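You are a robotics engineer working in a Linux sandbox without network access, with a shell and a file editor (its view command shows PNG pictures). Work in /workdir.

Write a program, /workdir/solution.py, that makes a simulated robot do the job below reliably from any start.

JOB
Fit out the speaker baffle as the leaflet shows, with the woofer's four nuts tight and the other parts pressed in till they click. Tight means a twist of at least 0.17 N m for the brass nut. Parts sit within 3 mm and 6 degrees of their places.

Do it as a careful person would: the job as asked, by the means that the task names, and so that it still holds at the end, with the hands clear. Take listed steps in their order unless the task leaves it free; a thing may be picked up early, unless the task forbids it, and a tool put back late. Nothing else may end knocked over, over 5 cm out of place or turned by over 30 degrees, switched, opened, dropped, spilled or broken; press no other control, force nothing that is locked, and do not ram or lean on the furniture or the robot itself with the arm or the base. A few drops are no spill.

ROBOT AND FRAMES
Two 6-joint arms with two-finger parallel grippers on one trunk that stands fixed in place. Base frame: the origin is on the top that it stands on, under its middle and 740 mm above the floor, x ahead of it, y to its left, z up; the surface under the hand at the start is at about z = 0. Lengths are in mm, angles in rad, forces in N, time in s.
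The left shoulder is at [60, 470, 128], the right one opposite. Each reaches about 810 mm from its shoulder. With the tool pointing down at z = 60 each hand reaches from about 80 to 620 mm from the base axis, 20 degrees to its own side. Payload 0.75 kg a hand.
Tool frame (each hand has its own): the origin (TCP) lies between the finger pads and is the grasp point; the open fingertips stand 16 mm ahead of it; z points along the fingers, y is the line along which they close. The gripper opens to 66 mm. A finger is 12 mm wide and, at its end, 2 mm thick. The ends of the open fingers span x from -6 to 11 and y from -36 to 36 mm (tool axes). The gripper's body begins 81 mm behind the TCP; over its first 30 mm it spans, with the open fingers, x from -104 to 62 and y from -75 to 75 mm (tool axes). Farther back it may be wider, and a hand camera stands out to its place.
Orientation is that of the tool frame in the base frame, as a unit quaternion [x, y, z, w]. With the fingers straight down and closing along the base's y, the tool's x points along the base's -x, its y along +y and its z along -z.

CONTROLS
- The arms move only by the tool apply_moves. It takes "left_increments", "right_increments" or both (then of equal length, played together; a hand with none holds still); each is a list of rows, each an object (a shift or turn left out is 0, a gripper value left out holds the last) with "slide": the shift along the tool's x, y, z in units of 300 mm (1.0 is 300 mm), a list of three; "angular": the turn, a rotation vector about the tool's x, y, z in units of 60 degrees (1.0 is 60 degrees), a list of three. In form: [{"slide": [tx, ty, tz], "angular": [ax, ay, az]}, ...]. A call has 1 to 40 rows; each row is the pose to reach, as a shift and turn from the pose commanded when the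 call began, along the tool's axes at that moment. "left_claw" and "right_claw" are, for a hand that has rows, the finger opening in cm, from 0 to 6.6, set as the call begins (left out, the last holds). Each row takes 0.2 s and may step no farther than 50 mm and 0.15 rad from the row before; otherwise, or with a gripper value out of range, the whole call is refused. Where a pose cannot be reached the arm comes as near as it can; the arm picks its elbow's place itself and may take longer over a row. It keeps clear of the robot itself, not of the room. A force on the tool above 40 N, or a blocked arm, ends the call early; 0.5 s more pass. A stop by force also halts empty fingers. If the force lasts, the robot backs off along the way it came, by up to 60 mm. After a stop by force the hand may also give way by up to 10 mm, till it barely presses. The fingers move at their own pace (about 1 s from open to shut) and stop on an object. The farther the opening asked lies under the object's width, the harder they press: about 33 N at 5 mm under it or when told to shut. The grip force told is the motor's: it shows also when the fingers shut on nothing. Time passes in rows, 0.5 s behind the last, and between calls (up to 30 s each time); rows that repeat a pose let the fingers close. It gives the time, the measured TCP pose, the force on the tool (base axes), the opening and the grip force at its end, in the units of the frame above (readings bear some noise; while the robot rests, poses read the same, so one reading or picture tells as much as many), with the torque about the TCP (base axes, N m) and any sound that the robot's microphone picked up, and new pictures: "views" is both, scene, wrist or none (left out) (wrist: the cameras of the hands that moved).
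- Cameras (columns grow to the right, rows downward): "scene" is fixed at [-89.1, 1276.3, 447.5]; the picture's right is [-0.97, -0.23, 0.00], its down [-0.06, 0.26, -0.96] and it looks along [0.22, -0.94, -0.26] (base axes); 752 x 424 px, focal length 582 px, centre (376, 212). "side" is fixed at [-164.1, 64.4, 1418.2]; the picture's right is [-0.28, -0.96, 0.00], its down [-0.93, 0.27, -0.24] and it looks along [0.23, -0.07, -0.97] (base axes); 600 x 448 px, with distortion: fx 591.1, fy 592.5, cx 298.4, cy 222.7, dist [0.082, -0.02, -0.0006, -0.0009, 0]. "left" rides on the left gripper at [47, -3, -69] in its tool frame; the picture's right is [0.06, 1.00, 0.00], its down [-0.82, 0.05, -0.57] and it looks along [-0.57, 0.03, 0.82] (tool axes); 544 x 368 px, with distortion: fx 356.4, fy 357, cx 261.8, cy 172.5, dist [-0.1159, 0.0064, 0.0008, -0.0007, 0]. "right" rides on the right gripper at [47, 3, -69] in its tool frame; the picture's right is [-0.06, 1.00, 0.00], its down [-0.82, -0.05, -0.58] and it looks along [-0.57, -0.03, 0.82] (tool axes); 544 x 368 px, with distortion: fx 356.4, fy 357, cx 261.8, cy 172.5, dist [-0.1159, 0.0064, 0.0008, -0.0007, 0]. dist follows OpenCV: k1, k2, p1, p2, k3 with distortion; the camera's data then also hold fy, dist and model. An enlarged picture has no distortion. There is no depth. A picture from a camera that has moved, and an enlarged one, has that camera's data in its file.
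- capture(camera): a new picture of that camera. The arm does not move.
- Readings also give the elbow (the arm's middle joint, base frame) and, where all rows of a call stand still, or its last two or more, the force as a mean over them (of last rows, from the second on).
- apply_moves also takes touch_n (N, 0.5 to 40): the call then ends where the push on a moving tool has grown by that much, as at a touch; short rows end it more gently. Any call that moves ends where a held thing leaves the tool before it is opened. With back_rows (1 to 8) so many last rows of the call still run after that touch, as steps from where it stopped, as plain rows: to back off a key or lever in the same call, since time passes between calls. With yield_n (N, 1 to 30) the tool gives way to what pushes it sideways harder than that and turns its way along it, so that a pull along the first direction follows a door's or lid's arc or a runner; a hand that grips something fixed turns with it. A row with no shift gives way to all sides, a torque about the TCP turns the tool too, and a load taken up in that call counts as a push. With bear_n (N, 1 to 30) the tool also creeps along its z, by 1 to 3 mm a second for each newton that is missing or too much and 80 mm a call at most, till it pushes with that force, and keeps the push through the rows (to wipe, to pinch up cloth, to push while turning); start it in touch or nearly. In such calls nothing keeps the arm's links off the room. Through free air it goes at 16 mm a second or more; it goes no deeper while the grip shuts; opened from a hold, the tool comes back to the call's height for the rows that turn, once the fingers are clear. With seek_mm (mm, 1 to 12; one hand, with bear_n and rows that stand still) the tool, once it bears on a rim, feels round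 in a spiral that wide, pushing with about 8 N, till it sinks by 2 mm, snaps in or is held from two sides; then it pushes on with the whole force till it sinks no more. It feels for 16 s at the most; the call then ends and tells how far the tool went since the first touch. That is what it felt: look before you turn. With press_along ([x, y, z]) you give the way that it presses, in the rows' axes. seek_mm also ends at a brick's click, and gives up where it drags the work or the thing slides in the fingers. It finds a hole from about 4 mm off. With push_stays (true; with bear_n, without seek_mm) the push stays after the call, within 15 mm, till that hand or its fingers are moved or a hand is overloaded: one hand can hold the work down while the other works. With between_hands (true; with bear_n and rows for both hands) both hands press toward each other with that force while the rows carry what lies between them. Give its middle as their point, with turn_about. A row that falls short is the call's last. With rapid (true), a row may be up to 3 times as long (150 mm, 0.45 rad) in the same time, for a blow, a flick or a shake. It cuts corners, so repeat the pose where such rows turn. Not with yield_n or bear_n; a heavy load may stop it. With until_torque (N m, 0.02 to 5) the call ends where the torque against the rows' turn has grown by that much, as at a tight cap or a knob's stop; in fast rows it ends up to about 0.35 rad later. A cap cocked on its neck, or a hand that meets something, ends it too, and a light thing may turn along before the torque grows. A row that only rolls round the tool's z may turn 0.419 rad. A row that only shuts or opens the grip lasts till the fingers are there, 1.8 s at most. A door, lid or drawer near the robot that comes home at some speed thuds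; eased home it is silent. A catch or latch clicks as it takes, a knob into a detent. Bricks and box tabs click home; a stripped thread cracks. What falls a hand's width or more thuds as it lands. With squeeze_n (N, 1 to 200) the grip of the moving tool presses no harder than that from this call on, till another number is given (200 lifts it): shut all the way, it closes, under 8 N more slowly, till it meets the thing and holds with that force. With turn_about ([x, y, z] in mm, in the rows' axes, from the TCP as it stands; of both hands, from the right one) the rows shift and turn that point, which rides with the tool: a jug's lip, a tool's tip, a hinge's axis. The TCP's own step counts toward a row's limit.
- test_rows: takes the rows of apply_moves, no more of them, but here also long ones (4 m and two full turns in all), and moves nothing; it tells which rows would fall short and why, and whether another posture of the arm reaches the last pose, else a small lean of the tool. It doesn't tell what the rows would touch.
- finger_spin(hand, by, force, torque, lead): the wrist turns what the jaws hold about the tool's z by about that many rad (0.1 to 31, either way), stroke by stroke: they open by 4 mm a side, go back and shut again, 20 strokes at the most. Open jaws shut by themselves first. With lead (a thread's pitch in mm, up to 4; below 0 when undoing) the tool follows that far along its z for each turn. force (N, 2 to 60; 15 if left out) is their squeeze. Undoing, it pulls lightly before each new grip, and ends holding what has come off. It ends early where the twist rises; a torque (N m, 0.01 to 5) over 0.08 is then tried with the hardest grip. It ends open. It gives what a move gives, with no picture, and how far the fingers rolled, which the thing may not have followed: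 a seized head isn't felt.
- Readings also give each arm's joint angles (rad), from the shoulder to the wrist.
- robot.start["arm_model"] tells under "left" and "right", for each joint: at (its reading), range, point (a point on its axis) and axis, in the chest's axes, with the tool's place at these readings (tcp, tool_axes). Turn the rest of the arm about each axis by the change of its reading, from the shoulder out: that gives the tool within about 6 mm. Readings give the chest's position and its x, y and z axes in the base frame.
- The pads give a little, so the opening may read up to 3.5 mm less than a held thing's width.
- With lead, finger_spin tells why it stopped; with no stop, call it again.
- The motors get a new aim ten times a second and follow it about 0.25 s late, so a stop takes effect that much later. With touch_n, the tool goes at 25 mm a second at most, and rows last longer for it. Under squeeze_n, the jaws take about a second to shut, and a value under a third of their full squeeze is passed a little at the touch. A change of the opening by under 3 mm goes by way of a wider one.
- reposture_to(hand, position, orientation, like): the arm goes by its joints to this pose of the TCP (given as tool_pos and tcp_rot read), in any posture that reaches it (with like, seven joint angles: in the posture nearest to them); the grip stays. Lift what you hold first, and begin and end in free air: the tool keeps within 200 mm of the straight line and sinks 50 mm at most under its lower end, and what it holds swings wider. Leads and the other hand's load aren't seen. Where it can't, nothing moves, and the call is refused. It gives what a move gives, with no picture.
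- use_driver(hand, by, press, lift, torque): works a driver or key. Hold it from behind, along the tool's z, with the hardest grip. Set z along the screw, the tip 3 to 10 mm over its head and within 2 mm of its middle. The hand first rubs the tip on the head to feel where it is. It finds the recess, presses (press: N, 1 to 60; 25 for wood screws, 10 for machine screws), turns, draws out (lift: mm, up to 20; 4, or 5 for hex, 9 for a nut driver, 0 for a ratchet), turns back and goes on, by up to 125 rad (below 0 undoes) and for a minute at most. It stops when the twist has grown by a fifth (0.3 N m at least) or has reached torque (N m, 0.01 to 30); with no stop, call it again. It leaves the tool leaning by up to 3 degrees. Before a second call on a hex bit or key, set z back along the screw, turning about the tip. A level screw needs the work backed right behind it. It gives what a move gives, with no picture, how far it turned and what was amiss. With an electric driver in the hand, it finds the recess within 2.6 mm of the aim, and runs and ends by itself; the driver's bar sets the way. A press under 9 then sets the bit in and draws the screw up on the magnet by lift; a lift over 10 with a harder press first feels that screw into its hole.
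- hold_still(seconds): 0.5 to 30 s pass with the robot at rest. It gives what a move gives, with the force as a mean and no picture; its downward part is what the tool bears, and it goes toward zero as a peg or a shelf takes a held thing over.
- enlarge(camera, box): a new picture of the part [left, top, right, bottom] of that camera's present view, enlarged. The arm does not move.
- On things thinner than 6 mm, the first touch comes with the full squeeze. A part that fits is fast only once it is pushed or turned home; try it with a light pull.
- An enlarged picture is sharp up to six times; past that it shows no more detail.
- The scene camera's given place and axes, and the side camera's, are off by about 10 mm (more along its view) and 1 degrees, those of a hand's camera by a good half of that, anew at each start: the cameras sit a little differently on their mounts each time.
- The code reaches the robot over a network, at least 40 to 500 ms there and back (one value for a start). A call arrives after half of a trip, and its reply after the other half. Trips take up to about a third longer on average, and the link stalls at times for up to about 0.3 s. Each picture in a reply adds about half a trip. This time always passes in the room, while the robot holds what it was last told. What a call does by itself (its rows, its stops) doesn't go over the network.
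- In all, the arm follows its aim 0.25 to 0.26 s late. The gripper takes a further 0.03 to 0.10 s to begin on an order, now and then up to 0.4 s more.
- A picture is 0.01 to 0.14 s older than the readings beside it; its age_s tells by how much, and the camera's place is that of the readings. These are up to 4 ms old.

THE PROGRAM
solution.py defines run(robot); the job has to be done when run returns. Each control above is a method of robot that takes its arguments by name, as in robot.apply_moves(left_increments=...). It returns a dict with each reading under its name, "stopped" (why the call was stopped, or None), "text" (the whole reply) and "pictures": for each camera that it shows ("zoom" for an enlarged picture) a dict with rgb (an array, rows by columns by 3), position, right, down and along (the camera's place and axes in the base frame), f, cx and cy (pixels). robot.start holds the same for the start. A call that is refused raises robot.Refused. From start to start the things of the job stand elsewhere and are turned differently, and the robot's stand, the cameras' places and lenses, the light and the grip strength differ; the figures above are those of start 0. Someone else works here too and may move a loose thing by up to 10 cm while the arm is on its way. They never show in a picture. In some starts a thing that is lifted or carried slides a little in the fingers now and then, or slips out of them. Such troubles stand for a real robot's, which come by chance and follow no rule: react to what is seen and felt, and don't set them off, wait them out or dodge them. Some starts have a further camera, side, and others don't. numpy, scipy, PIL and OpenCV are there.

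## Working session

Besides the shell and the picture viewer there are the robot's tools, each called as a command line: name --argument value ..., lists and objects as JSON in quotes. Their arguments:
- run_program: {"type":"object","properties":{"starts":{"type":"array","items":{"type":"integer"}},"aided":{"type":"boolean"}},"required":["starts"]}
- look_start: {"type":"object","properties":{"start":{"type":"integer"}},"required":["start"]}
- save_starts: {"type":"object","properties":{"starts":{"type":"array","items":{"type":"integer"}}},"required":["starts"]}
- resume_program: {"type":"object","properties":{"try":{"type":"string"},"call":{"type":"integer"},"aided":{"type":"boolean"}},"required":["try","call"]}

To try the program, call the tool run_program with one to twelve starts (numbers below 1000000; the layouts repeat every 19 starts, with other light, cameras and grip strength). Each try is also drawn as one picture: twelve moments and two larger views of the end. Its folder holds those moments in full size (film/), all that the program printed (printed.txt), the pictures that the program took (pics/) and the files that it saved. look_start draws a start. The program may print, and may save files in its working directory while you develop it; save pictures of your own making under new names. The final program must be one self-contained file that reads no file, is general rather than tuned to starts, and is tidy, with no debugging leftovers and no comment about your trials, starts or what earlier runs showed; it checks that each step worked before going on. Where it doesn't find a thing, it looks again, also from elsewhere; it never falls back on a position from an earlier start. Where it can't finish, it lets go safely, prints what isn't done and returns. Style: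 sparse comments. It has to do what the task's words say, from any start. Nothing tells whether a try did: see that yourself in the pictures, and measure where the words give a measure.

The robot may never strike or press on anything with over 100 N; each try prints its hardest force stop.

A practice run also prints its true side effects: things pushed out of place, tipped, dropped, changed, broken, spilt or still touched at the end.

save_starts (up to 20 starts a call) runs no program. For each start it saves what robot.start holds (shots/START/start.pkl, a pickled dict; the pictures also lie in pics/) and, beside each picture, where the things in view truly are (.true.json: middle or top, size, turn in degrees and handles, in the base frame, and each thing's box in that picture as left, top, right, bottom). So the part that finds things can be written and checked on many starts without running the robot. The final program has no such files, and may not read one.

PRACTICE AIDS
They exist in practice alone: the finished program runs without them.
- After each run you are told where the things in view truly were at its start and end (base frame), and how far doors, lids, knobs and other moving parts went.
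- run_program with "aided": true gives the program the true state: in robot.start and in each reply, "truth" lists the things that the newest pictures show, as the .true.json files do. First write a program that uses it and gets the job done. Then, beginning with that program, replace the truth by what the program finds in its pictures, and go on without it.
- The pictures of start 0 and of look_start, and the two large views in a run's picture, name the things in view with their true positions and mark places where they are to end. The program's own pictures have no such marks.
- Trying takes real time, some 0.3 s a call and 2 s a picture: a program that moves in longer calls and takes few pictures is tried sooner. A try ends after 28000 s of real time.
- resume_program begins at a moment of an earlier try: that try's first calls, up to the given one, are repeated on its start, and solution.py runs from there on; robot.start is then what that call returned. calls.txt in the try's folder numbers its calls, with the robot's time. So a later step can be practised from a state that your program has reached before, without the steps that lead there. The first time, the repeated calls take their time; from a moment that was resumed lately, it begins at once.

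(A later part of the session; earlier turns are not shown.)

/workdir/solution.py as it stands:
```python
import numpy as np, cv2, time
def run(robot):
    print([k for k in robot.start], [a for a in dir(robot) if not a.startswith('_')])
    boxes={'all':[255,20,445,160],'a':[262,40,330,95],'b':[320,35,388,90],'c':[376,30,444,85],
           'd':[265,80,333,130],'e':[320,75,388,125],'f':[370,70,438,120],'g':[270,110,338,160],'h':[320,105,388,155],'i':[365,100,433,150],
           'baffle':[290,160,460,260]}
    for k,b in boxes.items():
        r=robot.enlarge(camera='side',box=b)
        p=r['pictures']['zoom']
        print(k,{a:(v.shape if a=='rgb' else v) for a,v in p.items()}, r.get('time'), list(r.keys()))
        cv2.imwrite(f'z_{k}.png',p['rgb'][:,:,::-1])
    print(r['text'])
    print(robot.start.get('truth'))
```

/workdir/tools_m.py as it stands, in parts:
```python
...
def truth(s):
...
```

View /workdir/tmp/leaf.png

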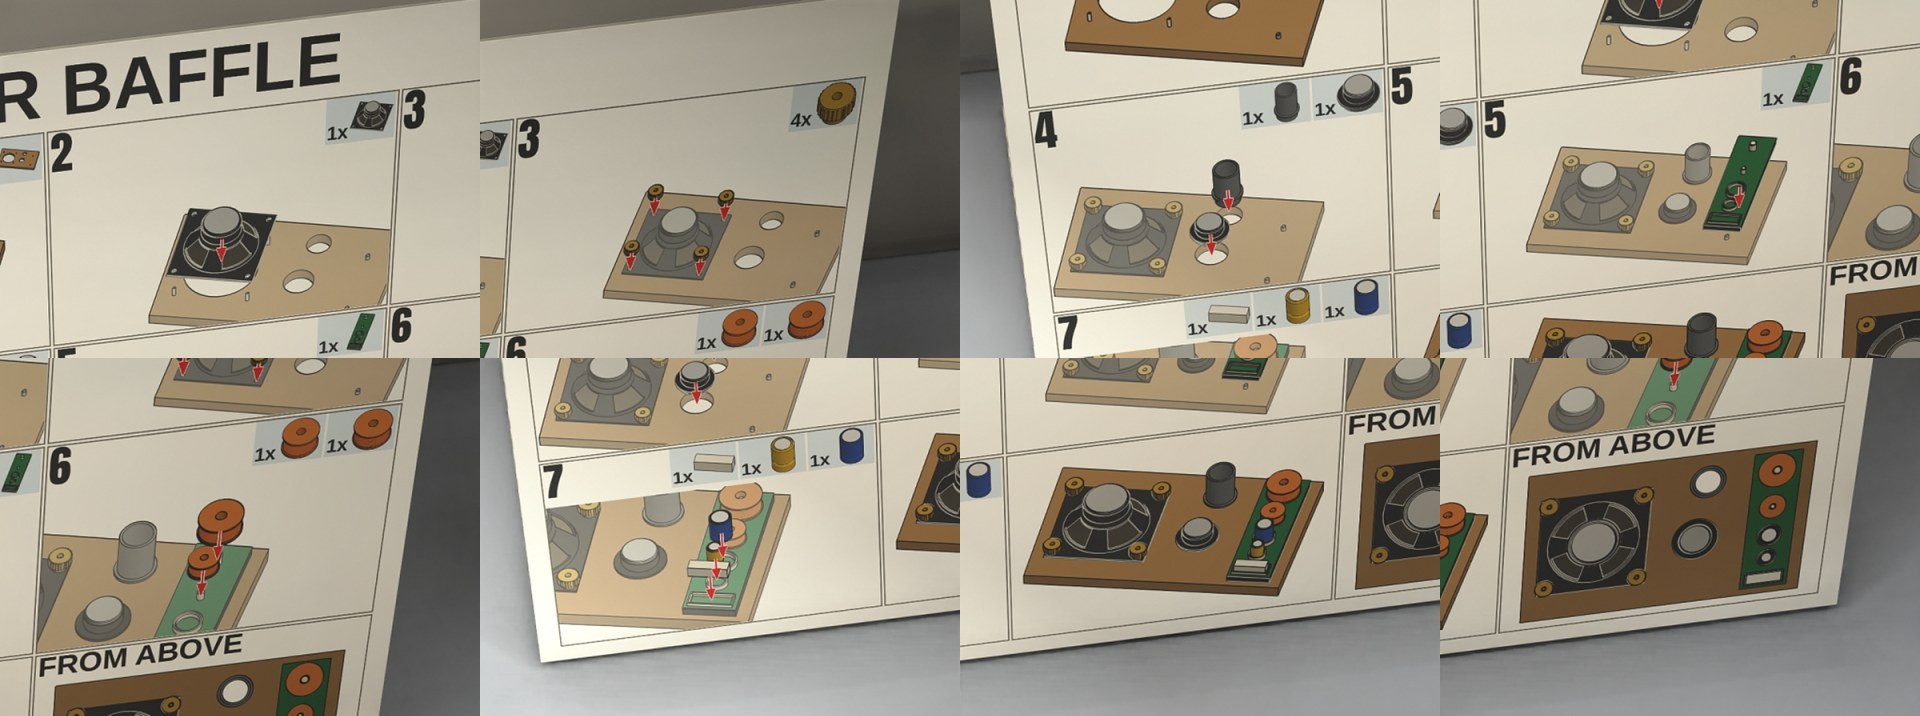

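View /workdir/runs/003_start12/pics/000_side.png

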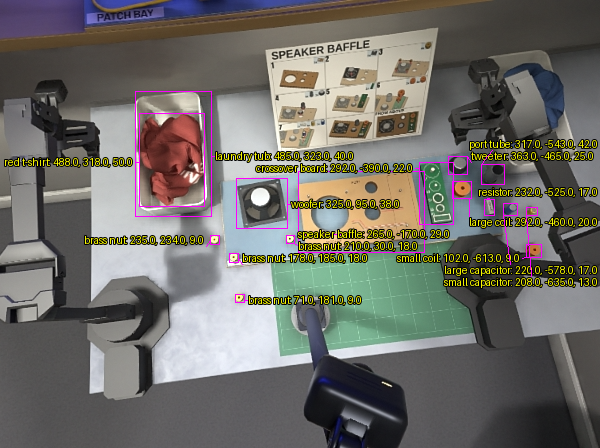

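```bash
mkdir -p /workdir/src /workdir/exp; cd /workdir; cat > exp/base.py <<'E'
import numpy as np, cv2, time, pickle, math
from scipy.spatial.transform import Rotation as Rot
np.set_printoptions(precision=2,suppress=True,linewidth=160)
DOWN=np.diag([-1.,1,-1])
def rz(a): return Rot.from_rotvec([0,0,a]).as_matrix()
def ry(a): return Rot.from_rotvec([0,a,0]).as_matrix()
def rx(a): return Rot.from_rotvec([a,0,0]).as_matrix()
def down(yaw,tilt=0): return rz(np.radians(yaw))@DOWN@ry(np.radians(tilt))
class B:
    def __init__(s,robot):
        s.r=robot; s.st=dict(robot.start); s.log=[('start',{},robot.start)]
    def call(s,name,**k):
        t=time.time()
        r=getattr(s.r,name)(**k)
        s.st.update({a:b for a,b in r.items()})
        s.log.append((name,k,dict(r,state={a:b for a,b in s.st.items() if a.startswith(('left_','right_'))},wall=time.time()-t)))
        return r
    def pose(s,h): return np.array(s.st[h+'_tool_pos']),Rot.from_quat(s.st[h+'_tcp_rot']).as_matrix()
    def rows(s,h,p,R,step=30,ang=0.12,hold=0):
        p0,R0=s.pose(h)
        d=R0.T@(np.array(p,float)-p0); w=Rot.from_matrix(R0.T@R).as_rotvec()
        n=max(1,int(np.ceil(max(np.linalg.norm(d)/step,np.linalg.norm(w)/ang))))
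        rows=[{'slide':list(d*i/n/300),'angular':list(w*i/n/np.radians(60))} for i in range(1,n+1)]
        return rows+[rows[-1]]*hold
    def go(s,h,p,R,step=30,hold=1,claw=None,**k):
        k[h+'_increments']=s.rows(h,p,R,step,hold=hold)
        if claw is not None: k[h+'_claw']=claw/10
        return s.call('apply_moves',**k)
    def rel(s,h,d,n=1,hold=0,claw=None,w=(0,0,0),**k):
        p0,R0=s.pose(h); d=R0.T@np.array(d,float); w=R0.T@np.array(w,float)
        rows=[{'slide':list(d*i/n/300),'angular':list(w*i/n/np.radians(60))} for i in range(1,n+1)]
        k[h+'_increments']=rows+[rows[-1]]*hold
        if claw is not None: k[h+'_claw']=claw/10
        return s.call('apply_moves',**k)
    def show(s,h,tag=''):
        p,R=s.pose(h); print(tag,'t',s.st['time'],p,'tilt',np.degrees(Rot.from_matrix(R@DOWN.T).as_rotvec()),'F',s.st[h+'_contact_force'],'M',s.st[h+'_moment'],'w',s.st[h+'_grip_width'],s.st[h+'_finger_force'],s.st['stopped'])
    def save(s):
        out=[]
        for n,k,r in s.log:
            r=dict(r); 
            if 'pictures' in r and r['pictures']:
                r['pictures']={c:dict(p,rgb=cv2.imencode('.png',p['rgb'])[1]) for c,p in r['pictures'].items()}
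            out.append((n,k,r))
        pickle.dump(out,open('log.pkl','wb'))
def run(robot):
    b=B(robot)
    try: main(b)
    finally: b.save()
E
cat > exp/e1.py <<'E'
def main(b):
    h='right'
    import os; print(os.getcwd(), os.listdir('.'))
    r=b.go(h,[330,-130,150],down(0),views='wrist'); b.show(h,'go'); print(r['text'])
    for d in ([0,0,0],[2,0,0],[2,0,0],[2,0,0],[2,0,0],[-2,0,0],[-2,0,0],[-2,0,0],[-2,0,0],[-2,0,0],[-2,0,0],[0,2,0],[0,2,0],[0,2,0],[0,2,0],[0,-2,0],[0,-2,0],[0,-2,0],[0,-2,0],[0,0,-2],[0,0,-2],[0,0,-2],[0,0,-2],[0,0,2],[0,0,2],[0,0,2],[0,0,2],[0,0,2],[0,0,2]):
        b.rel(h,d); b.show(h,str(d))
    r=b.call('hold_still',seconds=2); b.show(h,'still')
    for w in (40,20,0,66):
        b.rel(h,[0,0,0],claw=w,views='wrist'); b.show(h,'claw')
    # survey like views
    for p,y,t in (([330,-130,260],0,30),([330,-280,260],0,30),([200,-280,260],0,30),([280,0,260],30,30),([280,0,150],60,0)):
        r=b.go(h,p,down(y,t),views='wrist'); b.show(h,'go %s'%p)
    h='left'
    for p,y,t in (([330,330,260],0,30),([230,330,260],0,30),([300,200,200],0,30),([260,382,80],0,0)):
        r=b.go(h,p,down(y,t),views='wrist'); b.show(h,'go %s'%p)
    r=b.call('test_rows',left_increments=b.rows('left',[100,400,20],down(0),step=500,ang=5)); print(r['text'])
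    r=b.call('test_rows',left_increments=b.rows('left',[300,-300,20],down(0),step=5000,ang=5)); print(r['text'])
    print([round(l[2].get('wall',0),2) for l in b.log])
E
cat exp/base.py exp/e1.py > solution.py
```

```text
(no output)
```

run_program --starts '[0]' --aided true

```text
start 0: the program ran to its end; ended at 50 s after 46 calls; force stops 0; side effects: none; picture: runs/004_start0/film.png
truly, at the start (base frame, mm): speaker baffle middle [315.0, 80.0, 29.0], turned -90.0 degrees; woofer middle [375.0, 345.0, 38.0], turned -86.0 degrees; brass nut middle [196.0, 457.0, 10.0], turned -167.0 degrees; brass nut middle [141.0, 351.0, 9.0], turned 54.0 degrees; brass nut middle [258.0, 485.0, 9.0], turned -165.0 degrees; brass nut middle [260.0, 382.0, 18.0], turned -78.0 degrees; tweeter middle [121.0, -329.0, 16.0], turned -14.0 degrees; port tube middle [314.0, -362.0, 33.0], turned -6.0 degrees; crossover board middle [342.0, -140.0, 22.0], turned -90.0 degrees; large coil middle [342.0, -210.0, 20.0], turned -90.0 degrees; small coil middle [250.0, -274.0, 18.0], turned -165.0 degrees; large capacitor middle [357.0, -285.0, 26.0], turned 50.0 degrees; small capacitor middle [439.0, -3.0, 22.0], turned 18.0 degrees; resistor middle [136.0, -248.0, 8.0], turned 1.0 degrees; speaker board middle [330.0, 80.0, 5.0], turned -90.0 degrees; speaker leaflet middle [580.0, 50.0, 133.0], turned -93.0 degrees
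truly, at the end (base frame, mm): speaker baffle middle [315.0, 80.0, 29.0], turned -90.0 degrees; woofer middle [375.0, 345.0, 38.0], turned -86.0 degrees; brass nut middle [196.0, 457.0, 10.0], turned -167.0 degrees; brass nut middle [141.0, 351.0, 9.0], turned 54.0 degrees; brass nut middle [258.0, 485.0, 9.0], turned -165.0 degrees; brass nut middle [260.0, 382.0, 18.0], turned -78.0 degrees; tweeter middle [121.0, -329.0, 16.0], turned -14.0 degrees; port tube middle [314.0, -362.0, 33.0], turned -6.0 degrees; crossover board middle [342.0, -140.0, 22.0], turned -90.0 degrees; large coil middle [342.0, -210.0, 20.0], turned -90.0 degrees; small coil middle [250.0, -274.0, 18.0], turned -165.0 degrees; large capacitor middle [357.0, -285.0, 26.0], turned 50.0 degrees; small capacitor middle [439.0, -3.0, 22.0], turned 18.0 degrees; resistor middle [136.0, -248.0, 8.0], turned 1.0 degrees; speaker board middle [330.0, 80.0, 5.0], turned -90.0 degrees; speaker leaflet middle [580.0, 50.0, 133.0], turned -93.0 degrees
, 0.02] w 66.0 0.0 None
[0, 0, 2] t 24.0 [ 325.3 -131.3  145. ] tilt [-0.92  0.57  0.  ] F [-2.0, -1.6, -2.8] M [0.15, -0.1, -0.07] w 66.0 0.0 None
still t 26.6 [ 325.9 -130.7  146.2] tilt [-0.8   0.46  0.  ] F [-2.6, -1.5, -2.2] M [0.13, -0.08, -0.01] w 66.0 0.2 None
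claw t 27.7 [ 326.  -130.6  146.6] tilt [-0.69  0.46 -0.11] F [-0.2, -0.7, -2.4] M [0.12, -0.1, -0.01] w 40.0 0.0 None
claw t 28.9 [ 326.  -131.1  148.2] tilt [-0.8   0.57 -0.11] F [-1.2, -1.9, -3.1] M [0.09, -0.05, -0.02] w 20.1 0.0 None
claw t 30.0 [ 325.9 -130.8  148.5] tilt [-0.69  0.57 -0.11] F [-0.9, -0.9, -2.3] M [-0.05, 0.03, 0.02] w 0.1 25.1 None
claw t 31.6 [ 326.7 -130.6  148.8] tilt [-0.69  0.46 -0.11] F [-1.8, -1.9, -1.7] M [0.15, 0.0, 0.0] w 66.2 0.2 None
go [330, -130, 260] t 33.4 [ 326.9 -131.8  264.8] tilt [ 1.16 28.49  0.23] F [-7.9, -6.1, -4.8] M [0.06, -0.1, -0.05] w 66.2 0.0 None
go [330, -280, 260] t 35.2 [ 331.6 -275.6  252.6] tilt [-0.12 31.58 -0.23] F [6.3, 4.0, 2.7] M [-0.02, 0.09, 0.05] w 66.2 0.1 None
go [200, -280, 260] t 37.1 [ 201.7 -285.   261.8] tilt [-0.23 29.32  0.35] F [5.1, 2.9, 2.4] M [-0.15, 0.05, 0.09] w 66.2 0.0 None
go [280, 0, 260] t 39.1 [ 248.4 -112.2  264.2] tilt [-4.54 28.73 17.68] F [-5.0, -7.9, -5.2] M [0.1, -0.14, -0.05] w 66.2 0.0 None
go [280, 0, 150] t 41.5 [280.2  -0.8 156.9] tilt [ 0.36 -0.48 59.84] F [0.8, 1.7, 3.5] M [-0.11, 0.08, -0.03] w 66.2 0.1 None
go [330, 330, 260] t 43.5 [334.2 329.  253.5] tilt [-0.46 30.16  0.12] F [5.1, -1.8, 2.6] M [0.01, -0.14, 0.05] w 66.0 0.1 None
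go [230, 330, 260] t 45.1 [230.2 332.6 263.2] tilt [ 0.12 30.38 -0.23] F [5.6, -1.9, 3.4] M [0.06, 0.09, -0.07] w 66.0 0.0 None
go [300, 200, 200] t 47.2 [293.1 203.2 207.2] tilt [ 0.23 29.18  0.12] F [-5.2, 4.2, -2.4] M [0.09, 0.09, -0.07] w 66.0 0.1 None
go [260, 382, 80] t 49.6 [262.5 376.3  76.1] tilt [-0.34  0.92  0.23] F [5.0, -2.0, 0.0] M [0.04, 0.12, 0.04] w 66.0 0.0 None
left hand would fall short: row 1 (row 1: the arm would meet the robot's body; short by 91.0 mm and 0.017 rad; no clear posture reaches the last pose from here)
left hand would fall short: row 1 (row 1: the arm would meet the other arm; short by 407.0 mm and 0.017 rad; no clear posture reaches the last pose from here)
[0, 2.58, 0.87, 0.68, 0.78, 0.94, 0.79, 1.16, 0.59, 0.8, 0.67, 0.65, 0.62, 0.62, 1.04, 0.87, 0.71, 0.61, 0.59, 0.61, 0.62, 1.02, 0.77, 0.81, 0.68, 0.6, 0.64, 0.63, 1.3, 0.71, 0.65, 1.4, 1.73, 1.62, 1.71, 2.38, 2.57, 2.9, 2.39, 2.74, 3.58, 2.4, 2.21, 2.48, 2.52, 0.3, 0.41]
```

```bash
cd /workdir; d=$(ls -d runs/* | tail -1); echo $d; cat $d/printed.txt; ls $d $d/pics
```

```text
runs/004_start0
/workdir/runs/004_start0 ['.link', 'solution.py', 'printed.txt', 'pics']
go t 1.5 [ 330.5 -131.   157.6] tilt [ 0.57 -0.46  0.11] F [0.5, 1.0, 2.6] M [-0.18, 0.07, 0.02] w 66.0 0.2 None
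time: 1.5
left_tool_pos: [318.7, 155.5, 269.7]
left_tcp_rot: [0.0, 1.0, 0.005, -0.003]
left_contact_force: [-1.3, 2.0, -1.9]
left_moment: [-0.06, -0.07, -0.01]
left_grip_width: 66.0
left_finger_force: 0.0
left_joint angles: [0.883, 0.192, 0.0, 1.185, 0.0, 1.778, 0.881]
left_elbow: [134.8, 378.6, 415.5]
right_tool_pos: [330.5, -131.0, 157.6]
right_tcp_rot: [-0.001, 1.0, 0.005, 0.004]
right_contact_force: [0.5, 1.0, 2.6]
right_moment: [-0.18, 0.07, 0.02]
right_grip_width: 66.0
right_finger_force: 0.2
right_joint angles: [0.897, 0.26, 0.0, 1.463, 0.0, 1.407, 0.895]
right_elbow: [144.1, -364.4, 405.0]
right joints allow a turn about the tool's z of: [2.094, -3.84]
chest position: [0.1, 0.0, 128.0]
chest axes: [[1.0, 0.0, 0.0], [0.0, 1.0, 0.0], [0.0, 0.0, 1.0]]
[0, 0, 0] t 2.3 [ 330.4 -131.1  157.2] tilt [ 0.46 -0.46  0.11] F [1.9, 0.6, 2.5] M [-0.14, 0.07, 0.0] w 66.0 0.1 None
[2, 0, 0] t 3.1 [ 330.6 -131.2  155. ] tilt [ 0.34 -0.34  0.11] F [-2.5, -3.1, -0.6] M [0.02, -0.07, 0.0] w 66.0 0.1 None
[2, 0, 0] t 3.8 [ 332.1 -132.1  153.5] tilt [ 0.23 -0.23  0.11] F [-4.4, -4.5, -0.4] M [0.04, -0.08, 0.02] w 66.0 0.1 None
[2, 0, 0] t 4.6 [ 334.4 -132.5  152.6] tilt [ 0.11 -0.11  0.11] F [-4.8, -4.7, -2.0] M [0.11, -0.11, -0.02] w 66.0 0.1 None
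[2, 0, 0] t 5.4 [ 335.7 -131.3  152.6] tilt [ 0.23 -0.23  0.11] F [-4.4, -4.9, -3.2] M [0.11, -0.12, -0.02] w 66.0 0.0 None
[-2, 0, 0] t 6.2 [ 335.8 -131.1  152.7] tilt [ 0.23 -0.23  0.11] F [-2.3, -2.4, -0.5] M [0.04, -0.05, 0.01] w 66.0 0.1 None
[-2, 0, 0] t 6.9 [ 335.8 -131.   152.7] tilt [ 0.23 -0.23  0.11] F [-0.5, -2.1, 0.5] M [0.04, -0.03, -0.03] w 66.0 0.1 None
[-2, 0, 0] t 7.7 [ 334.2 -129.8  152.5] tilt [ 0.23 -0.11  0.23] F [2.6, 1.3, 1.7] M [-0.05, 0.01, 0.04] w 66.0 0.1 None
[-2, 0, 0] t 8.5 [ 331.2 -130.2  149.4] tilt [-0.23  0.23  0.23] F [2.0, 3.7, 1.7] M [-0.13, 0.08, 0.01] w 66.0 0.1 None
[-2, 0, 0] t 9.3 [ 329.6 -129.6  148.7] tilt [-0.34  0.34  0.11] F [2.9, 4.7, 2.1] M [-0.1, 0.05, 0.01] w 66.0 0.0 None
[-2, 0, 0] t 10.1 [ 327.6 -130.2  145.9] tilt [-0.57  0.57  0.11] F [4.5, 4.6, 1.1] M [-0.14, 0.1, 0.06] w 66.0 0.1 None
[0, 2, 0] t 10.8 [ 326.6 -129.5  145.9] tilt [-0.57  0.57  0.11] F [2.9, 4.2, 1.0] M [-0.15, 0.06, 0.05] w 66.0 0.0 None
[0, 2, 0] t 11.6 [ 326.3 -129.3  146. ] tilt [-0.57  0.57  0.11] F [-1.3, -2.8, -1.6] M [0.06, -0.07, 0.02] w 66.0 0.0 None
[0, 2, 0] t 12.4 [ 325.1 -127.8  146.4] tilt [-0.46  0.46  0.11] F [-3.0, -4.3, -2.8] M [0.02, -0.05, 0.04] w 66.0 0.1 None
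[0, 2, 0] t 13.2 [ 326.2 -125.2  149.9] tilt [0.   0.   0.11] F [-4.2, -4.7, -2.1] M [0.09, -0.06, 0.04] w 66.0 0.1 None
[0, -2, 0] t 13.9 [ 326.1 -124.7  150.3] tilt [0.   0.   0.11] F [-0.4, -0.8, -0.3] M [-0.01, -0.02, -0.01] w 66.0 0.1 None
[0, -2, 0] t 14.7 [ 326.7 -125.3  150.2] tilt [0. 0. 0.] F [1.1, 2.7, 2.3] M [-0.07, 0.06, -0.05] w 66.0 0.1 None
[0, -2, 0] t 15.5 [ 326.7 -126.7  149. ] tilt [-0.11  0.11  0.  ] F [2.7, 3.9, 1.6] M [-0.06, 0.04, 0.01] w 66.0 0.1 None
[0, -2, 0] t 16.2 [ 326.3 -128.5  146.1] tilt [-0.34  0.46  0.  ] F [3.1, 4.4, 1.4] M [-0.1, 0.11, -0.03] w 66.0 0.1 None
[0, 0, -2] t 17.0 [ 326.2 -129.1  144.5] tilt [-0.46  0.34  0.  ] F [2.5, 2.7, 0.3] M [-0.07, 0.11, -0.03] w 66.0 0.0 None
[0, 0, -2] t 17.8 [ 326.7 -128.4  143.9] tilt [-0.34  0.11  0.  ] F [4.4, 4.6, 1.5] M [-0.08, 0.08, -0.02] w 66.0 0.1 None
[0, 0, -2] t 18.6 [ 326.6 -128.7  142. ] tilt [-0.34  0.11  0.  ] F [3.4, 3.9, 2.1] M [-0.08, 0.09, 0.01] w 66.0 0.1 None
[0, 0, -2] t 19.3 [ 326.2 -129.   140.1] tilt [-0.23  0.11  0.  ] F [3.2, 3.3, 1.9] M [-0.1, 0.13, -0.01] w 66.0 0.1 None
[0, 0, 2] t 20.1 [ 326.  -129.3  140. ] tilt [-0.34  0.11  0.  ] F [0.5, 1.6, -0.5] M [0.14, -0.09, 0.0] w 66.0 0.0 None
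[0, 0, 2] t 20.9 [ 325.4 -130.1  140.3] tilt [-0.46  0.34  0.  ] F [0.5, -0.8, -1.9] M [0.17, -0.05, -0.01] w 66.0 0.0 None
[0, 0, 2] t 21.6 [ 325.1 -130.7  140.5] tilt [-0.69  0.46  0.  ] F [-0.8, -1.1, -2.6] M [0.11, -0.04, -0.01] w 66.0 0.0 None
[0, 0, 2] t 22.4 [ 324.7 -131.5  141.9] tilt [-0.92  0.57  0.  ] F [-0.9, -1.8, -3.2] M [0.09, -0.06, -0.01] w 66.0 0.0 None
[0, 0, 2] t 23.2 [ 324.5 -131.6  142.9] tilt [-1.03  0.69  0.  ] F [-0.4, -2.0, -3.7] M [0.14, -0.07, 0.02] w 66.0 0.0 None
[0, 0, 2] t 24.0 [ 325.3 -131.3  145. ] tilt [-0.92  0.57  0.  ] F [-2.0, -1.6, -2.8] M [0.15, -0.1, -0.07] w 66.0 0.0 None
still t 26.6 [ 325.9 -130.7  146.2] tilt [-0.8   0.46  0.  ] F [-2.6, -1.5, -2.2] M [0.13, -0.08, -0.01] w 66.0 0.2 None
claw t 27.7 [ 326.  -130.6  146.6] tilt [-0.69  0.46 -0.11] F [-0.2, -0.7, -2.4] M [0.12, -0.1, -0.01] w 40.0 0.0 None
claw t 28.9 [ 326.  -131.1  148.2] tilt [-0.8   0.57 -0.11] F [-1.2, -1.9, -3.1] M [0.09, -0.05, -0.02] w 20.1 0.0 None
claw t 30.0 [ 325.9 -130.8  148.5] tilt [-0.69  0.57 -0.11] F [-0.9, -0.9, -2.3] M [-0.05, 0.03, 0.02] w 0.1 25.1 None
claw t 31.6 [ 326.7 -130.6  148.8] tilt [-0.69  0.46 -0.11] F [-1.8, -1.9, -1.7] M [0.15, 0.0, 0.0] w 66.2 0.2 None
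go [330, -130, 260] t 33.4 [ 326.9 -131.8  264.8] tilt [ 1.16 28.49  0.23] F [-7.9, -6.1, -4.8] M [0.06, -0.1, -0.05] w 66.2 0.0 None
go [330, -280, 260] t 35.2 [ 331.6 -275.6  252.6] tilt [-0.12 31.58 -0.23] F [6.3, 4.0, 2.7] M [-0.02, 0.09, 0.05] w 66.2 0.1 None
go [200, -280, 260] t 37.1 [ 201.7 -285.   261.8] tilt [-0.23 29.32  0.35] F [5.1, 2.9, 2.4] M [-0.15, 0.05, 0.09] w 66.2 0.0 None
go [280, 0, 260] t 39.1 [ 248.4 -112.2  264.2] tilt [-4.54 28.73 17.68] F [-5.0, -7.9, -5.2] M [0.1, -0.14, -0.05] w 66.2 0.0 None
go [280, 0, 150] t 41.5 [280.2  -0.8 156.9] tilt [ 0.36 -0.48 59.84] F [0.8, 1.7, 3.5] M [-0.11, 0.08, -0.03] w 66.2 0.1 None
go [330, 330, 260] t 43.5 [334.2 329.  253.5] tilt [-0.46 30.16  0.12] F [5.1, -1.8, 2.6] M [0.01, -0.14, 0.05] w 66.0 0.1 None
go [230, 330, 260] t 45.1 [230.2 332.6 263.2] tilt [ 0.12 30.38 -0.23] F [5.6, -1.9, 3.4] M [0.06, 0.09, -0.07] w 66.0 0.0 None
go [300, 200, 200] t 47.2 [293.1 203.2 207.2] tilt [ 0.23 29.18  0.12] F [-5.2, 4.2, -2.4] M [0.09, 0.09, -0.07] w 66.0 0.1 None
go [260, 382, 80] t 49.6 [262.5 376.3  76.1] tilt [-0.34  0.92  0.23] F [5.0, -2.0, 0.0] M [0.04, 0.12, 0.04] w 66.0 0.0 None
left hand would fall short: row 1 (row 1: the arm would meet the robot's body; short by 91.0 mm and 0.017 rad; no clear posture reaches the last pose from here)
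left hand would fall short: row 1 (row 1: the arm would meet the other arm; short by 407.0 mm and 0.017 rad; no clear posture reaches the last pose from here)
[0, 2.58, 0.87, 0.68, 0.78, 0.94, 0.79, 1.16, 0.59, 0.8, 0.67, 0.65, 0.62, 0.62, 1.04, 0.87, 0.71, 0.61, 0.59, 0.61, 0.62, 1.02, 0.77, 0.81, 0.68, 0.6, 0.64, 0.63, 1.3, 0.71, 0.65, 1.4, 1.73, 1.62, 1.71, 2.38, 2.57, 2.9, 2.39, 2.74, 3.58, 2.4, 2.21, 2.48, 2.52, 0.3, 0.41]
runs/004_start0:
calls.txt
film
film.png
log.pkl
pics
printed.txt
solution.py

runs/004_start0/pics:
000_left.json
000_left.png
000_right.json
000_right.png
000_scene.json
000_scene.png
000_side.json
000_side.png
001_right.json
001_right.png
036_right.json
036_right.png
038_right.json
038_right.png
039_right.json
039_right.png
040_right.json
040_right.png
041_right.json
041_right.png
043_right.json
043_right.png
044_right.json
044_right.png
045_right.json
045_right.png
047_right.json
047_right.png
048_left.json
048_left.png
049_left.json
049_left.png
051_left.json
051_left.png
052_left.json
052_left.png
```

```bash
cd /workdir; cat > mont.py <<'E'
import sys,cv2,numpy as np
def mont(ims,out,cols=3,scale=1.0,labels=None):
    ims=[cv2.imread(i) if isinstance(i,str) else i for i in ims]
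    H=max(i.shape[0] for i in ims);W=max(i.shape[1] for i in ims)
    o=[]
    for k,i in enumerate(ims):
        c=np.zeros((H,W,3),np.uint8); c[:i.shape[0],:i.shape[1]]=i
        if scale!=1: c=cv2.resize(c,None,fx=scale,fy=scale,interpolation=cv2.INTER_AREA if scale<1 else cv2.INTER_CUBIC)
        if labels: cv2.putText(c,str(labels[k]),(3,14),0,0.45,(0,255,255),1)
        o.append(c)
    while len(o)%cols: o.append(np.zeros_like(o[0]))
    cv2.imwrite(out,np.vstack([np.hstack(o[i:i+cols]) for i in range(0,len(o),cols)]))
if __name__=='__main__':
    f=sys.argv[4:]
    mont(f,sys.argv[1],int(sys.argv[2]),float(sys.argv[3]),[x.split('/')[-1][:-4] for x in f])
E
p=runs/004_start0/pics; python3 mont.py tmp/m.png 3 1 $p/001_right.png $p/038_right.png $p/039_right.png $p/041_right.png $p/043_right.png $p/044_right.png $p/048_left.png $p/051_left.png $p/052_left.png
```

```text
(no output)
```

View /workdir/tmp/m.png

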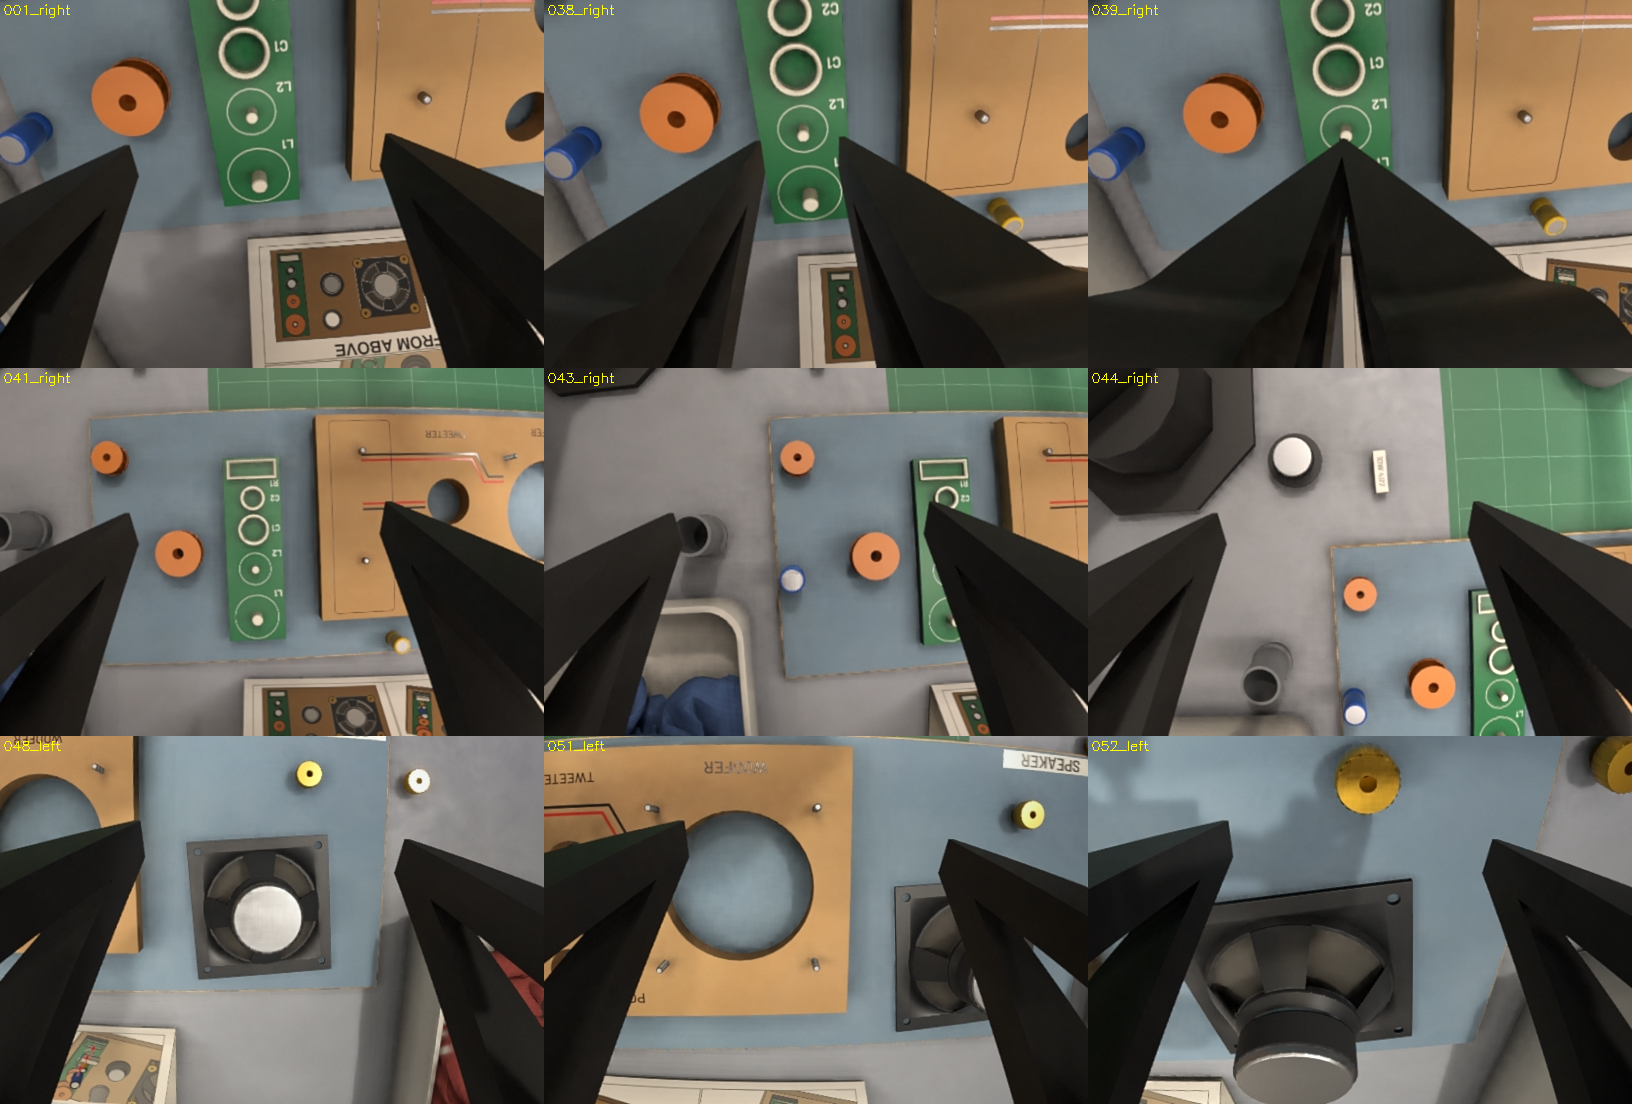

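```bash
cd /workdir
cat >> exp/base.py <<'E'
LOGF=open('out.txt','w')
def print(*a):
    LOGF.write(' '.join(str(x) for x in a)+'\n'); LOGF.flush()
SH={'left':np.array([60,470.]),'right':np.array([60,-470.])}
def proj(p,X):
    d=np.array(X,float)-p['position']; z=d@p['along']; x=d@p['right']/z; y=d@p['down']/z
    k=p.get('dist',[0]*5); r2=x*x+y*y; s=1+k[0]*r2+k[1]*r2*r2
    return np.array([p['cx']+p['f']*x*s,p['cy']+p['f']*y*s])
def look(b,h,X,dist,yaw,tilt,**k):
    R=down(yaw,tilt); cam=np.array([47,0,-69.]); al=np.array([-0.45,0,0.89])
    p=np.array(X,float)-R@(cam+al*dist)
    return b.go(h,p,R,views='wrist',**k)
def zoom(b,h,X,size,name=None):
    pic=b.st['pictures'].get(h) or b.last[h]
    c=proj(pic,X); r=size/np.linalg.norm(np.array(X)-pic['position'])*pic['f']/2
    r=b.call('enlarge',camera=h,box=[int(max(0,c[0]-r*1.478)),int(max(0,c[1]-r)),int(min(544,c[0]+r*1.478)),int(min(368,c[1]+r))])
    b.last={h:pic}
    if name: cv2.imwrite(name+'.png',r['pictures']['zoom']['rgb'][:,:,::-1])
    return r
def radial(h,X): 
    d=np.array(X[:2])-SH[h]; return np.degrees(np.arctan2(d[1],d[0]))
E
cat > exp/e2.py <<'E'
def main(b):
    T=b.st['truth']
    s0=any(t['name']=='woofer' and t['centre'][:2]==[375,345] for t in T) and any(t['name']=='tweeter' and t['centre'][:2]==[121,-329] for t in T)
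    for i,t in enumerate(T):
        n=t['name']
        if n in('speaker board','speaker leaflet','speaker baffle','laundry tub') or 'shirt' in n: continue
        if not s0 and t['tilt']<24: continue
        X=np.array(t['centre']); h='left' if np.linalg.norm(X[:2]-SH['left'])<np.linalg.norm(X[:2]-SH['right']) else 'right'
        if s0 and n=='brass nut' and X[0]!=260: continue
        y=radial(h,X); rad=np.linalg.norm(X[:2]-SH[h])
        p,R=b.pose(h); b.go(h,[p[0],p[1],max(p[2],200)],R)
        views=[(200,y,25),(230,y,-25)] if rad>330 else [(200,y,25),(200,y+80,0),(200,y-80,0)]
        if not s0: views=[(190,y,25),(200,y+80,-5),(200,y-80,-5)]
        for j,(d,yy,tt) in enumerate(views):
            if n=='woofer': d+=60
            look(b,h,X,d,yy,tt); b.show(h,n)
            zoom(b,h,X,max(t['size'])*1.25+25,f"c_{n.replace(' ','')}{i}_{j}")
        p,R=b.pose(h); b.go(h,[p[0],p[1],max(p[2],200)],R)
        b.go(h,list(SH[h]+[230,0])+[250],down(0))
E
cat exp/base.py exp/e2.py > solution.py
```

```text
(no output)
```

run_program --starts '[0,1,5,7,16]' --aided true

```text
start 0: the program ran to its end; ended at 136 s after 80 calls; force stops 0; side effects: none; picture: runs/005_start0/film.png
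truly, at the start (base frame, mm): speaker baffle middle [315.0, 80.0, 29.0], turned -90.0 degrees; woofer middle [375.0, 345.0, 38.0], turned -86.0 degrees; brass nut middle [196.0, 457.0, 10.0], turned -167.0 degrees; brass nut middle [141.0, 351.0, 9.0], turned 54.0 degrees; brass nut middle [258.0, 485.0, 9.0], turned -165.0 degrees; brass nut middle [260.0, 382.0, 18.0], turned -78.0 degrees; tweeter middle [121.0, -329.0, 16.0], turned -14.0 degrees; port tube middle [314.0, -362.0, 33.0], turned -6.0 degrees; crossover board middle [342.0, -140.0, 22.0], turned -90.0 degrees; large coil middle [342.0, -210.0, 20.0], turned -90.0 degrees; small coil middle [250.0, -274.0, 18.0], turned -165.0 degrees; large capacitor middle [357.0, -285.0, 26.0], turned 50.0 degrees; small capacitor middle [439.0, -3.0, 22.0], turned 18.0 degrees; resistor middle [136.0, -248.0, 8.0], turned 1.0 degrees; speaker board middle [330.0, 80.0, 5.0], turned -90.0 degrees; speaker leaflet middle [580.0, 50.0, 133.0], turned -93.0 degrees
truly, at the end (base frame, mm): speaker baffle middle [315.0, 80.0, 29.0], turned -90.0 degrees; woofer middle [375.0, 345.0, 38.0], turned -86.0 degrees; brass nut middle [196.0, 457.0, 10.0], turned -167.0 degrees; brass nut middle [141.0, 351.0, 9.0], turned 54.0 degrees; brass nut middle [258.0, 485.0, 9.0], turned -165.0 degrees; brass nut middle [260.0, 382.0, 18.0], turned -78.0 degrees; tweeter middle [121.0, -329.0, 16.0], turned -14.0 degrees; port tube middle [259.0, -351.0, 33.0], turned -5.0 degrees; crossover board middle [342.0, -140.0, 22.0], turned -90.0 degrees; large coil middle [342.0, -210.0, 20.0], turned -90.0 degrees; small coil middle [250.0, -274.0, 18.0], turned -165.0 degrees; large capacitor middle [357.0, -285.0, 26.0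], turned 50.0 degrees; small capacitor middle [439.0, -3.0, 22.0], turned 18.0 degrees; resistor middle [136.0, -248.0, 8.0], turned 1.0 degrees; blue t-shirt middle [545.0, -414.0, 60.0]; red t-shirt middle [538.0, 568.0, 50.0]

start 1: the program ran to its end; ended at 43 s after 18 calls; force stops 0; side effects: none; picture: runs/005_start1/film.png
truly, at the start (base frame, mm): speaker baffle middle [315.0, 30.0, 29.0], turned -90.0 degrees; woofer middle [375.0, 295.0, 38.0], turned -86.0 degrees; brass nut middle [477.0, 150.0, 11.0], turned -87.0 degrees; brass nut middle [196.0, 389.0, 10.0], turned -9.0 degrees; brass nut middle [316.0, 465.0, 9.0], turned -83.0 degrees; brass nut middle [288.0, 390.0, 18.0], turned -157.0 degrees; tweeter middle [413.0, -265.0, 25.0], turned -90.0 degrees; port tube middle [393.0, -338.0, 42.0], turned -83.0 degrees; crossover board middle [342.0, -190.0, 22.0], turned -90.0 degrees; large coil middle [342.0, -260.0, 20.0], turned -90.0 degrees; small coil middle [273.0, -368.0, 9.0], turned -169.0 degrees; large capacitor middle [237.0, -440.0, 17.0], turned 165.0 degrees; small capacitor middle [166.0, -366.0, 13.0], turned -60.0 degrees; resistor middle [182.0, -324.0, 6.0], turned -66.0 degrees; speaker board middle [330.0, 30.0, 5.0], turned -90.0 degrees; speaker leaflet middle [599.0, 50.0, 133.0], turned -92.0 degrees
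truly, at the end (base frame, mm): speaker baffle middle [315.0, 30.0, 29.0], turned -90.0 degrees; woofer middle [375.0, 295.0, 38.0], turned -86.0 degrees; brass nut middle [477.0, 150.0, 11.0], turned -87.0 degrees; brass nut middle [196.0, 389.0, 10.0], turned -9.0 degrees; brass nut middle [316.0, 465.0, 9.0], turned -83.0 degrees; brass nut middle [288.0, 390.0, 18.0], turned -157.0 degrees; tweeter middle [413.0, -265.0, 25.0], turned -90.0 degrees; port tube middle [393.0, -338.0, 42.0], turned -83.0 degrees; crossover board middle [342.0, -190.0, 22.0], turned -90.0 degrees; large coil middle [342.0, -260.0, 20.0], turned -90.0 degrees; small coil middle [273.0, -368.0, 9.0], turned -169.0 degrees; large capacitor middle [237.0, -440.0, 17.0], turned 165.0 degrees; small capacitor middle [166.0, -366.0, 13.0], turned -60.0 degrees; resistor middle [182.0, -324.0, 6.0], turned -66.0 degrees; red t-shirt middle [538.0, 518.0, 50.0]; blue t-shirt middle [545.0, -464.0, 60.0]

start 5: the program ran to its end; ended at 18 s after 9 calls; force stops 0; side effects: none; picture: runs/005_start5/film.png
truly, at the start (base frame, mm): speaker baffle middle [315.0, 80.0, 29.0], turned -90.0 degrees; woofer middle [375.0, 345.0, 38.0], turned -86.0 degrees; brass nut middle [469.0, 70.0, 9.0], turned 68.0 degrees; brass nut middle [213.0, 373.0, 18.0], turned 145.0 degrees; brass nut middle [220.0, 521.0, 9.0], turned 46.0 degrees; brass nut middle [225.0, 477.0, 9.0], turned 4.0 degrees; tweeter middle [413.0, -215.0, 25.0], turned -90.0 degrees; port tube middle [118.0, -317.0, 19.0], turned -83.0 degrees; crossover board middle [342.0, -140.0, 22.0], turned -90.0 degrees; large coil middle [305.0, -207.0, 20.0], turned 167.0 degrees; small coil middle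 [252.0, -269.0, 18.0], turned 70.0 degrees; large capacitor middle [259.0, -321.0, 17.0], turned 151.0 degrees; small capacitor middle [258.0, -362.0, 13.0], turned -154.0 degrees; resistor middle [227.0, -203.0, 17.0], turned -87.0 degrees; speaker board middle [330.0, 80.0, 5.0], turned -90.0 degrees; speaker leaflet middle [595.0, 80.0, 133.0], turned -90.0 degrees
truly, at the end (base frame, mm): speaker baffle middle [315.0, 80.0, 29.0], turned -90.0 degrees; woofer middle [375.0, 345.0, 38.0], turned -86.0 degrees; brass nut middle [469.0, 70.0, 9.0], turned 68.0 degrees; brass nut middle [213.0, 373.0, 18.0], turned 145.0 degrees; brass nut middle [220.0, 521.0, 9.0], turned 46.0 degrees; brass nut middle [225.0, 477.0, 9.0], turned 4.0 degrees; tweeter middle [413.0, -215.0, 25.0], turned -90.0 degrees; port tube middle [118.0, -317.0, 19.0], turned -83.0 degrees; crossover board middle [342.0, -140.0, 22.0], turned -90.0 degrees; large coil middle [305.0, -207.0, 20.0], turned 167.0 degrees; small coil middle [252.0, -269.0, 18.0], turned 70.0 degrees; large capacitor middle [259.0, -321.0, 17.0], turned 151.0 degrees; small capacitor middle [258.0, -362.0, 13.0], turned -154.0 degrees; resistor middle [227.0, -203.0, 17.0], turned -87.0 degrees; speaker board middle [330.0, 80.0, 5.0], turned -90.0 degrees; speaker leaflet middle [595.0, 80.0, 133.0], turned -90.0 degrees

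start 7: the program ran to its end; ended at 37 s after 18 calls; force stops 0; side effects: none; picture: runs/005_start7/film.png
truly, at the start (base frame, mm): speaker baffle middle [315.0, -20.0, 29.0], turned -90.0 degrees; woofer middle [375.0, 245.0, 38.0], turned -86.0 degrees; brass nut middle [467.0, 30.0, 9.0], turned 39.0 degrees; brass nut middle [172.0, 261.0, 9.0], turned -127.0 degrees; brass nut middle [146.0, 317.0, 9.0], turned -111.0 degrees; brass nut middle [313.0, 389.0, 9.0], turned -134.0 degrees; tweeter middle [413.0, -315.0, 25.0], turned -90.0 degrees; port tube middle [223.0, -478.0, 18.0], turned -172.0 degrees; crossover board middle [342.0, -240.0, 22.0], turned -90.0 degrees; large coil middle [338.0, -351.0, 20.0], turned -123.0 degrees; small coil middle [286.0, -414.0, 13.0], turned -167.0 degrees; large capacitor middle [399.0, -383.0, 26.0], turned 17.0 degrees; small capacitor middle [213.0, -355.0, 22.0], turned 162.0 degrees; resistor middle [165.0, -126.0, 8.0], turned -161.0 degrees; speaker board middle [330.0, -20.0, 5.0], turned -90.0 degrees; blue t-shirt middle [545.0, -514.0, 60.0]
truly, at the end (base frame, mm): speaker baffle middle [315.0, -20.0, 29.0], turned -90.0 degrees; woofer middle [375.0, 245.0, 38.0], turned -86.0 degrees; brass nut middle [467.0, 30.0, 9.0], turned 39.0 degrees; brass nut middle [172.0, 261.0, 9.0], turned -127.0 degrees; brass nut middle [146.0, 317.0, 9.0], turned -111.0 degrees; brass nut middle [313.0, 389.0, 9.0], turned -134.0 degrees; tweeter middle [413.0, -315.0, 25.0], turned -90.0 degrees; port tube middle [223.0, -478.0, 18.0], turned -172.0 degrees; crossover board middle [342.0, -240.0, 22.0], turned -90.0 degrees; large coil middle [338.0, -351.0, 20.0], turned -123.0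 degrees; small coil middle [286.0, -414.0, 13.0], turned -167.0 degrees; large capacitor middle [399.0, -383.0, 26.0], turned 17.0 degrees; small capacitor middle [213.0, -355.0, 22.0], turned 162.0 degrees; resistor middle [165.0, -126.0, 8.0], turned -161.0 degrees; red t-shirt middle [538.0, 468.0, 50.0]; blue t-shirt middle [545.0, -514.0, 60.0]

start 16: the program ran to its end; ended at 36 s after 18 calls; force stops 0; side effects: none; picture: runs/005_start16/film.png
truly, at the start (base frame, mm): speaker baffle middle [315.0, 180.0, 29.0], turned -90.0 degrees; woofer middle [375.0, 445.0, 38.0], turned -86.0 degrees; brass nut middle [350.0, 556.0, 18.0], turned 152.0 degrees; brass nut middle [129.0, 78.0, 9.0], turned -6.0 degrees; brass nut middle [478.0, 281.0, 9.0], turned -130.0 degrees; brass nut middle [253.0, 492.0, 18.0], turned -87.0 degrees; tweeter middle [463.0, 66.0, 23.0], turned -95.0 degrees; port tube middle [126.0, -177.0, 33.0], turned -105.0 degrees; crossover board middle [342.0, -40.0, 22.0], turned -90.0 degrees; large coil middle [342.0, -110.0, 20.0], turned -90.0 degrees; small coil middle [272.0, -263.0, 9.0], turned -92.0 degrees; large capacitor middle [262.0, -225.0, 11.0], turned -177.0 degrees; small capacitor middle [289.0, -155.0, 22.0], turned 160.0 degrees; resistor middle [334.0, -166.0, 17.0], turned -154.0 degrees; speaker board middle [330.0, 180.0, 5.0], turned -90.0 degrees; speaker leaflet middle [610.0, 160.0, 133.0], turned -90.0 degrees
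truly, at the end (base frame, mm): speaker baffle middle [315.0, 180.0, 29.0], turned -90.0 degrees; woofer middle [375.0, 445.0, 38.0], turned -86.0 degrees; brass nut middle [350.0, 556.0, 18.0], turned 152.0 degrees; brass nut middle [129.0, 78.0, 9.0], turned -6.0 degrees; brass nut middle [478.0, 281.0, 9.0], turned -130.0 degrees; brass nut middle [253.0, 492.0, 18.0], turned -87.0 degrees; tweeter middle [463.0, 66.0, 23.0], turned -95.0 degrees; port tube middle [126.0, -177.0, 33.0], turned -105.0 degrees; crossover board middle [342.0, -40.0, 22.0], turned -90.0 degrees; large coil middle [342.0, -110.0, 20.0], turned -90.0 degrees; small coil middle [272.0, -263.0, 9.0], turned -92.0 degrees; large capacitor middle [262.0, -225.0, 11.0], turned -177.0 degrees; small capacitor middle [289.0, -155.0, 22.0], turned 160.0 degrees; resistor middle [334.0, -166.0, 17.0], turned -154.0 degrees; blue t-shirt middle [545.0, -314.0, 60.0]; red t-shirt middle [538.0, 668.0, 50.0]
```

```bash
cd /workdir; ls runs/*/c_*
```

```text
runs/005_start0/c_brassnut5_0.png
runs/005_start0/c_brassnut5_1.png
runs/005_start0/c_brassnut5_2.png
runs/005_start0/c_crossoverboard8_0.png
runs/005_start0/c_crossoverboard8_1.png
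runs/005_start0/c_largecapacitor11_0.png
runs/005_start0/c_largecapacitor11_1.png
runs/005_start0/c_largecoil9_0.png
runs/005_start0/c_largecoil9_1.png
runs/005_start0/c_porttube7_0.png
runs/005_start0/c_porttube7_1.png
runs/005_start0/c_porttube7_2.png
runs/005_start0/c_resistor13_0.png
runs/005_start0/c_resistor13_1.png
runs/005_start0/c_resistor13_2.png
runs/005_start0/c_smallcapacitor12_0.png
runs/005_start0/c_smallcapacitor12_1.png
runs/005_start0/c_smallcoil10_0.png
runs/005_start0/c_smallcoil10_1.png
runs/005_start0/c_smallcoil10_2.png
runs/005_start0/c_tweeter6_0.png
runs/005_start0/c_tweeter6_1.png
runs/005_start0/c_tweeter6_2.png
runs/005_start0/c_woofer1_0.png
runs/005_start0/c_woofer1_1.png
runs/005_start1/c_brassnut2_0.png
runs/005_start1/c_brassnut2_1.png
runs/005_start1/c_brassnut2_2.png
runs/005_start1/c_resistor13_0.png
runs/005_start1/c_resistor13_1.png
runs/005_start1/c_resistor13_2.png
runs/005_start16/c_largecapacitor11_0.png
runs/005_start16/c_largecapacitor11_1.png
runs/005_start16/c_largecapacitor11_2.png
runs/005_start16/c_tweeter6_0.png
runs/005_start16/c_tweeter6_1.png
runs/005_start16/c_tweeter6_2.png
runs/005_start5/c_porttube7_0.png
runs/005_start5/c_porttube7_1.png
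runs/005_start5/c_porttube7_2.png
runs/005_start7/c_brassnut5_0.png
runs/005_start7/c_brassnut5_1.png
runs/005_start7/c_brassnut5_2.png
runs/005_start7/c_porttube7_0.png
runs/005_start7/c_porttube7_1.png
runs/005_start7/c_porttube7_2.png
```

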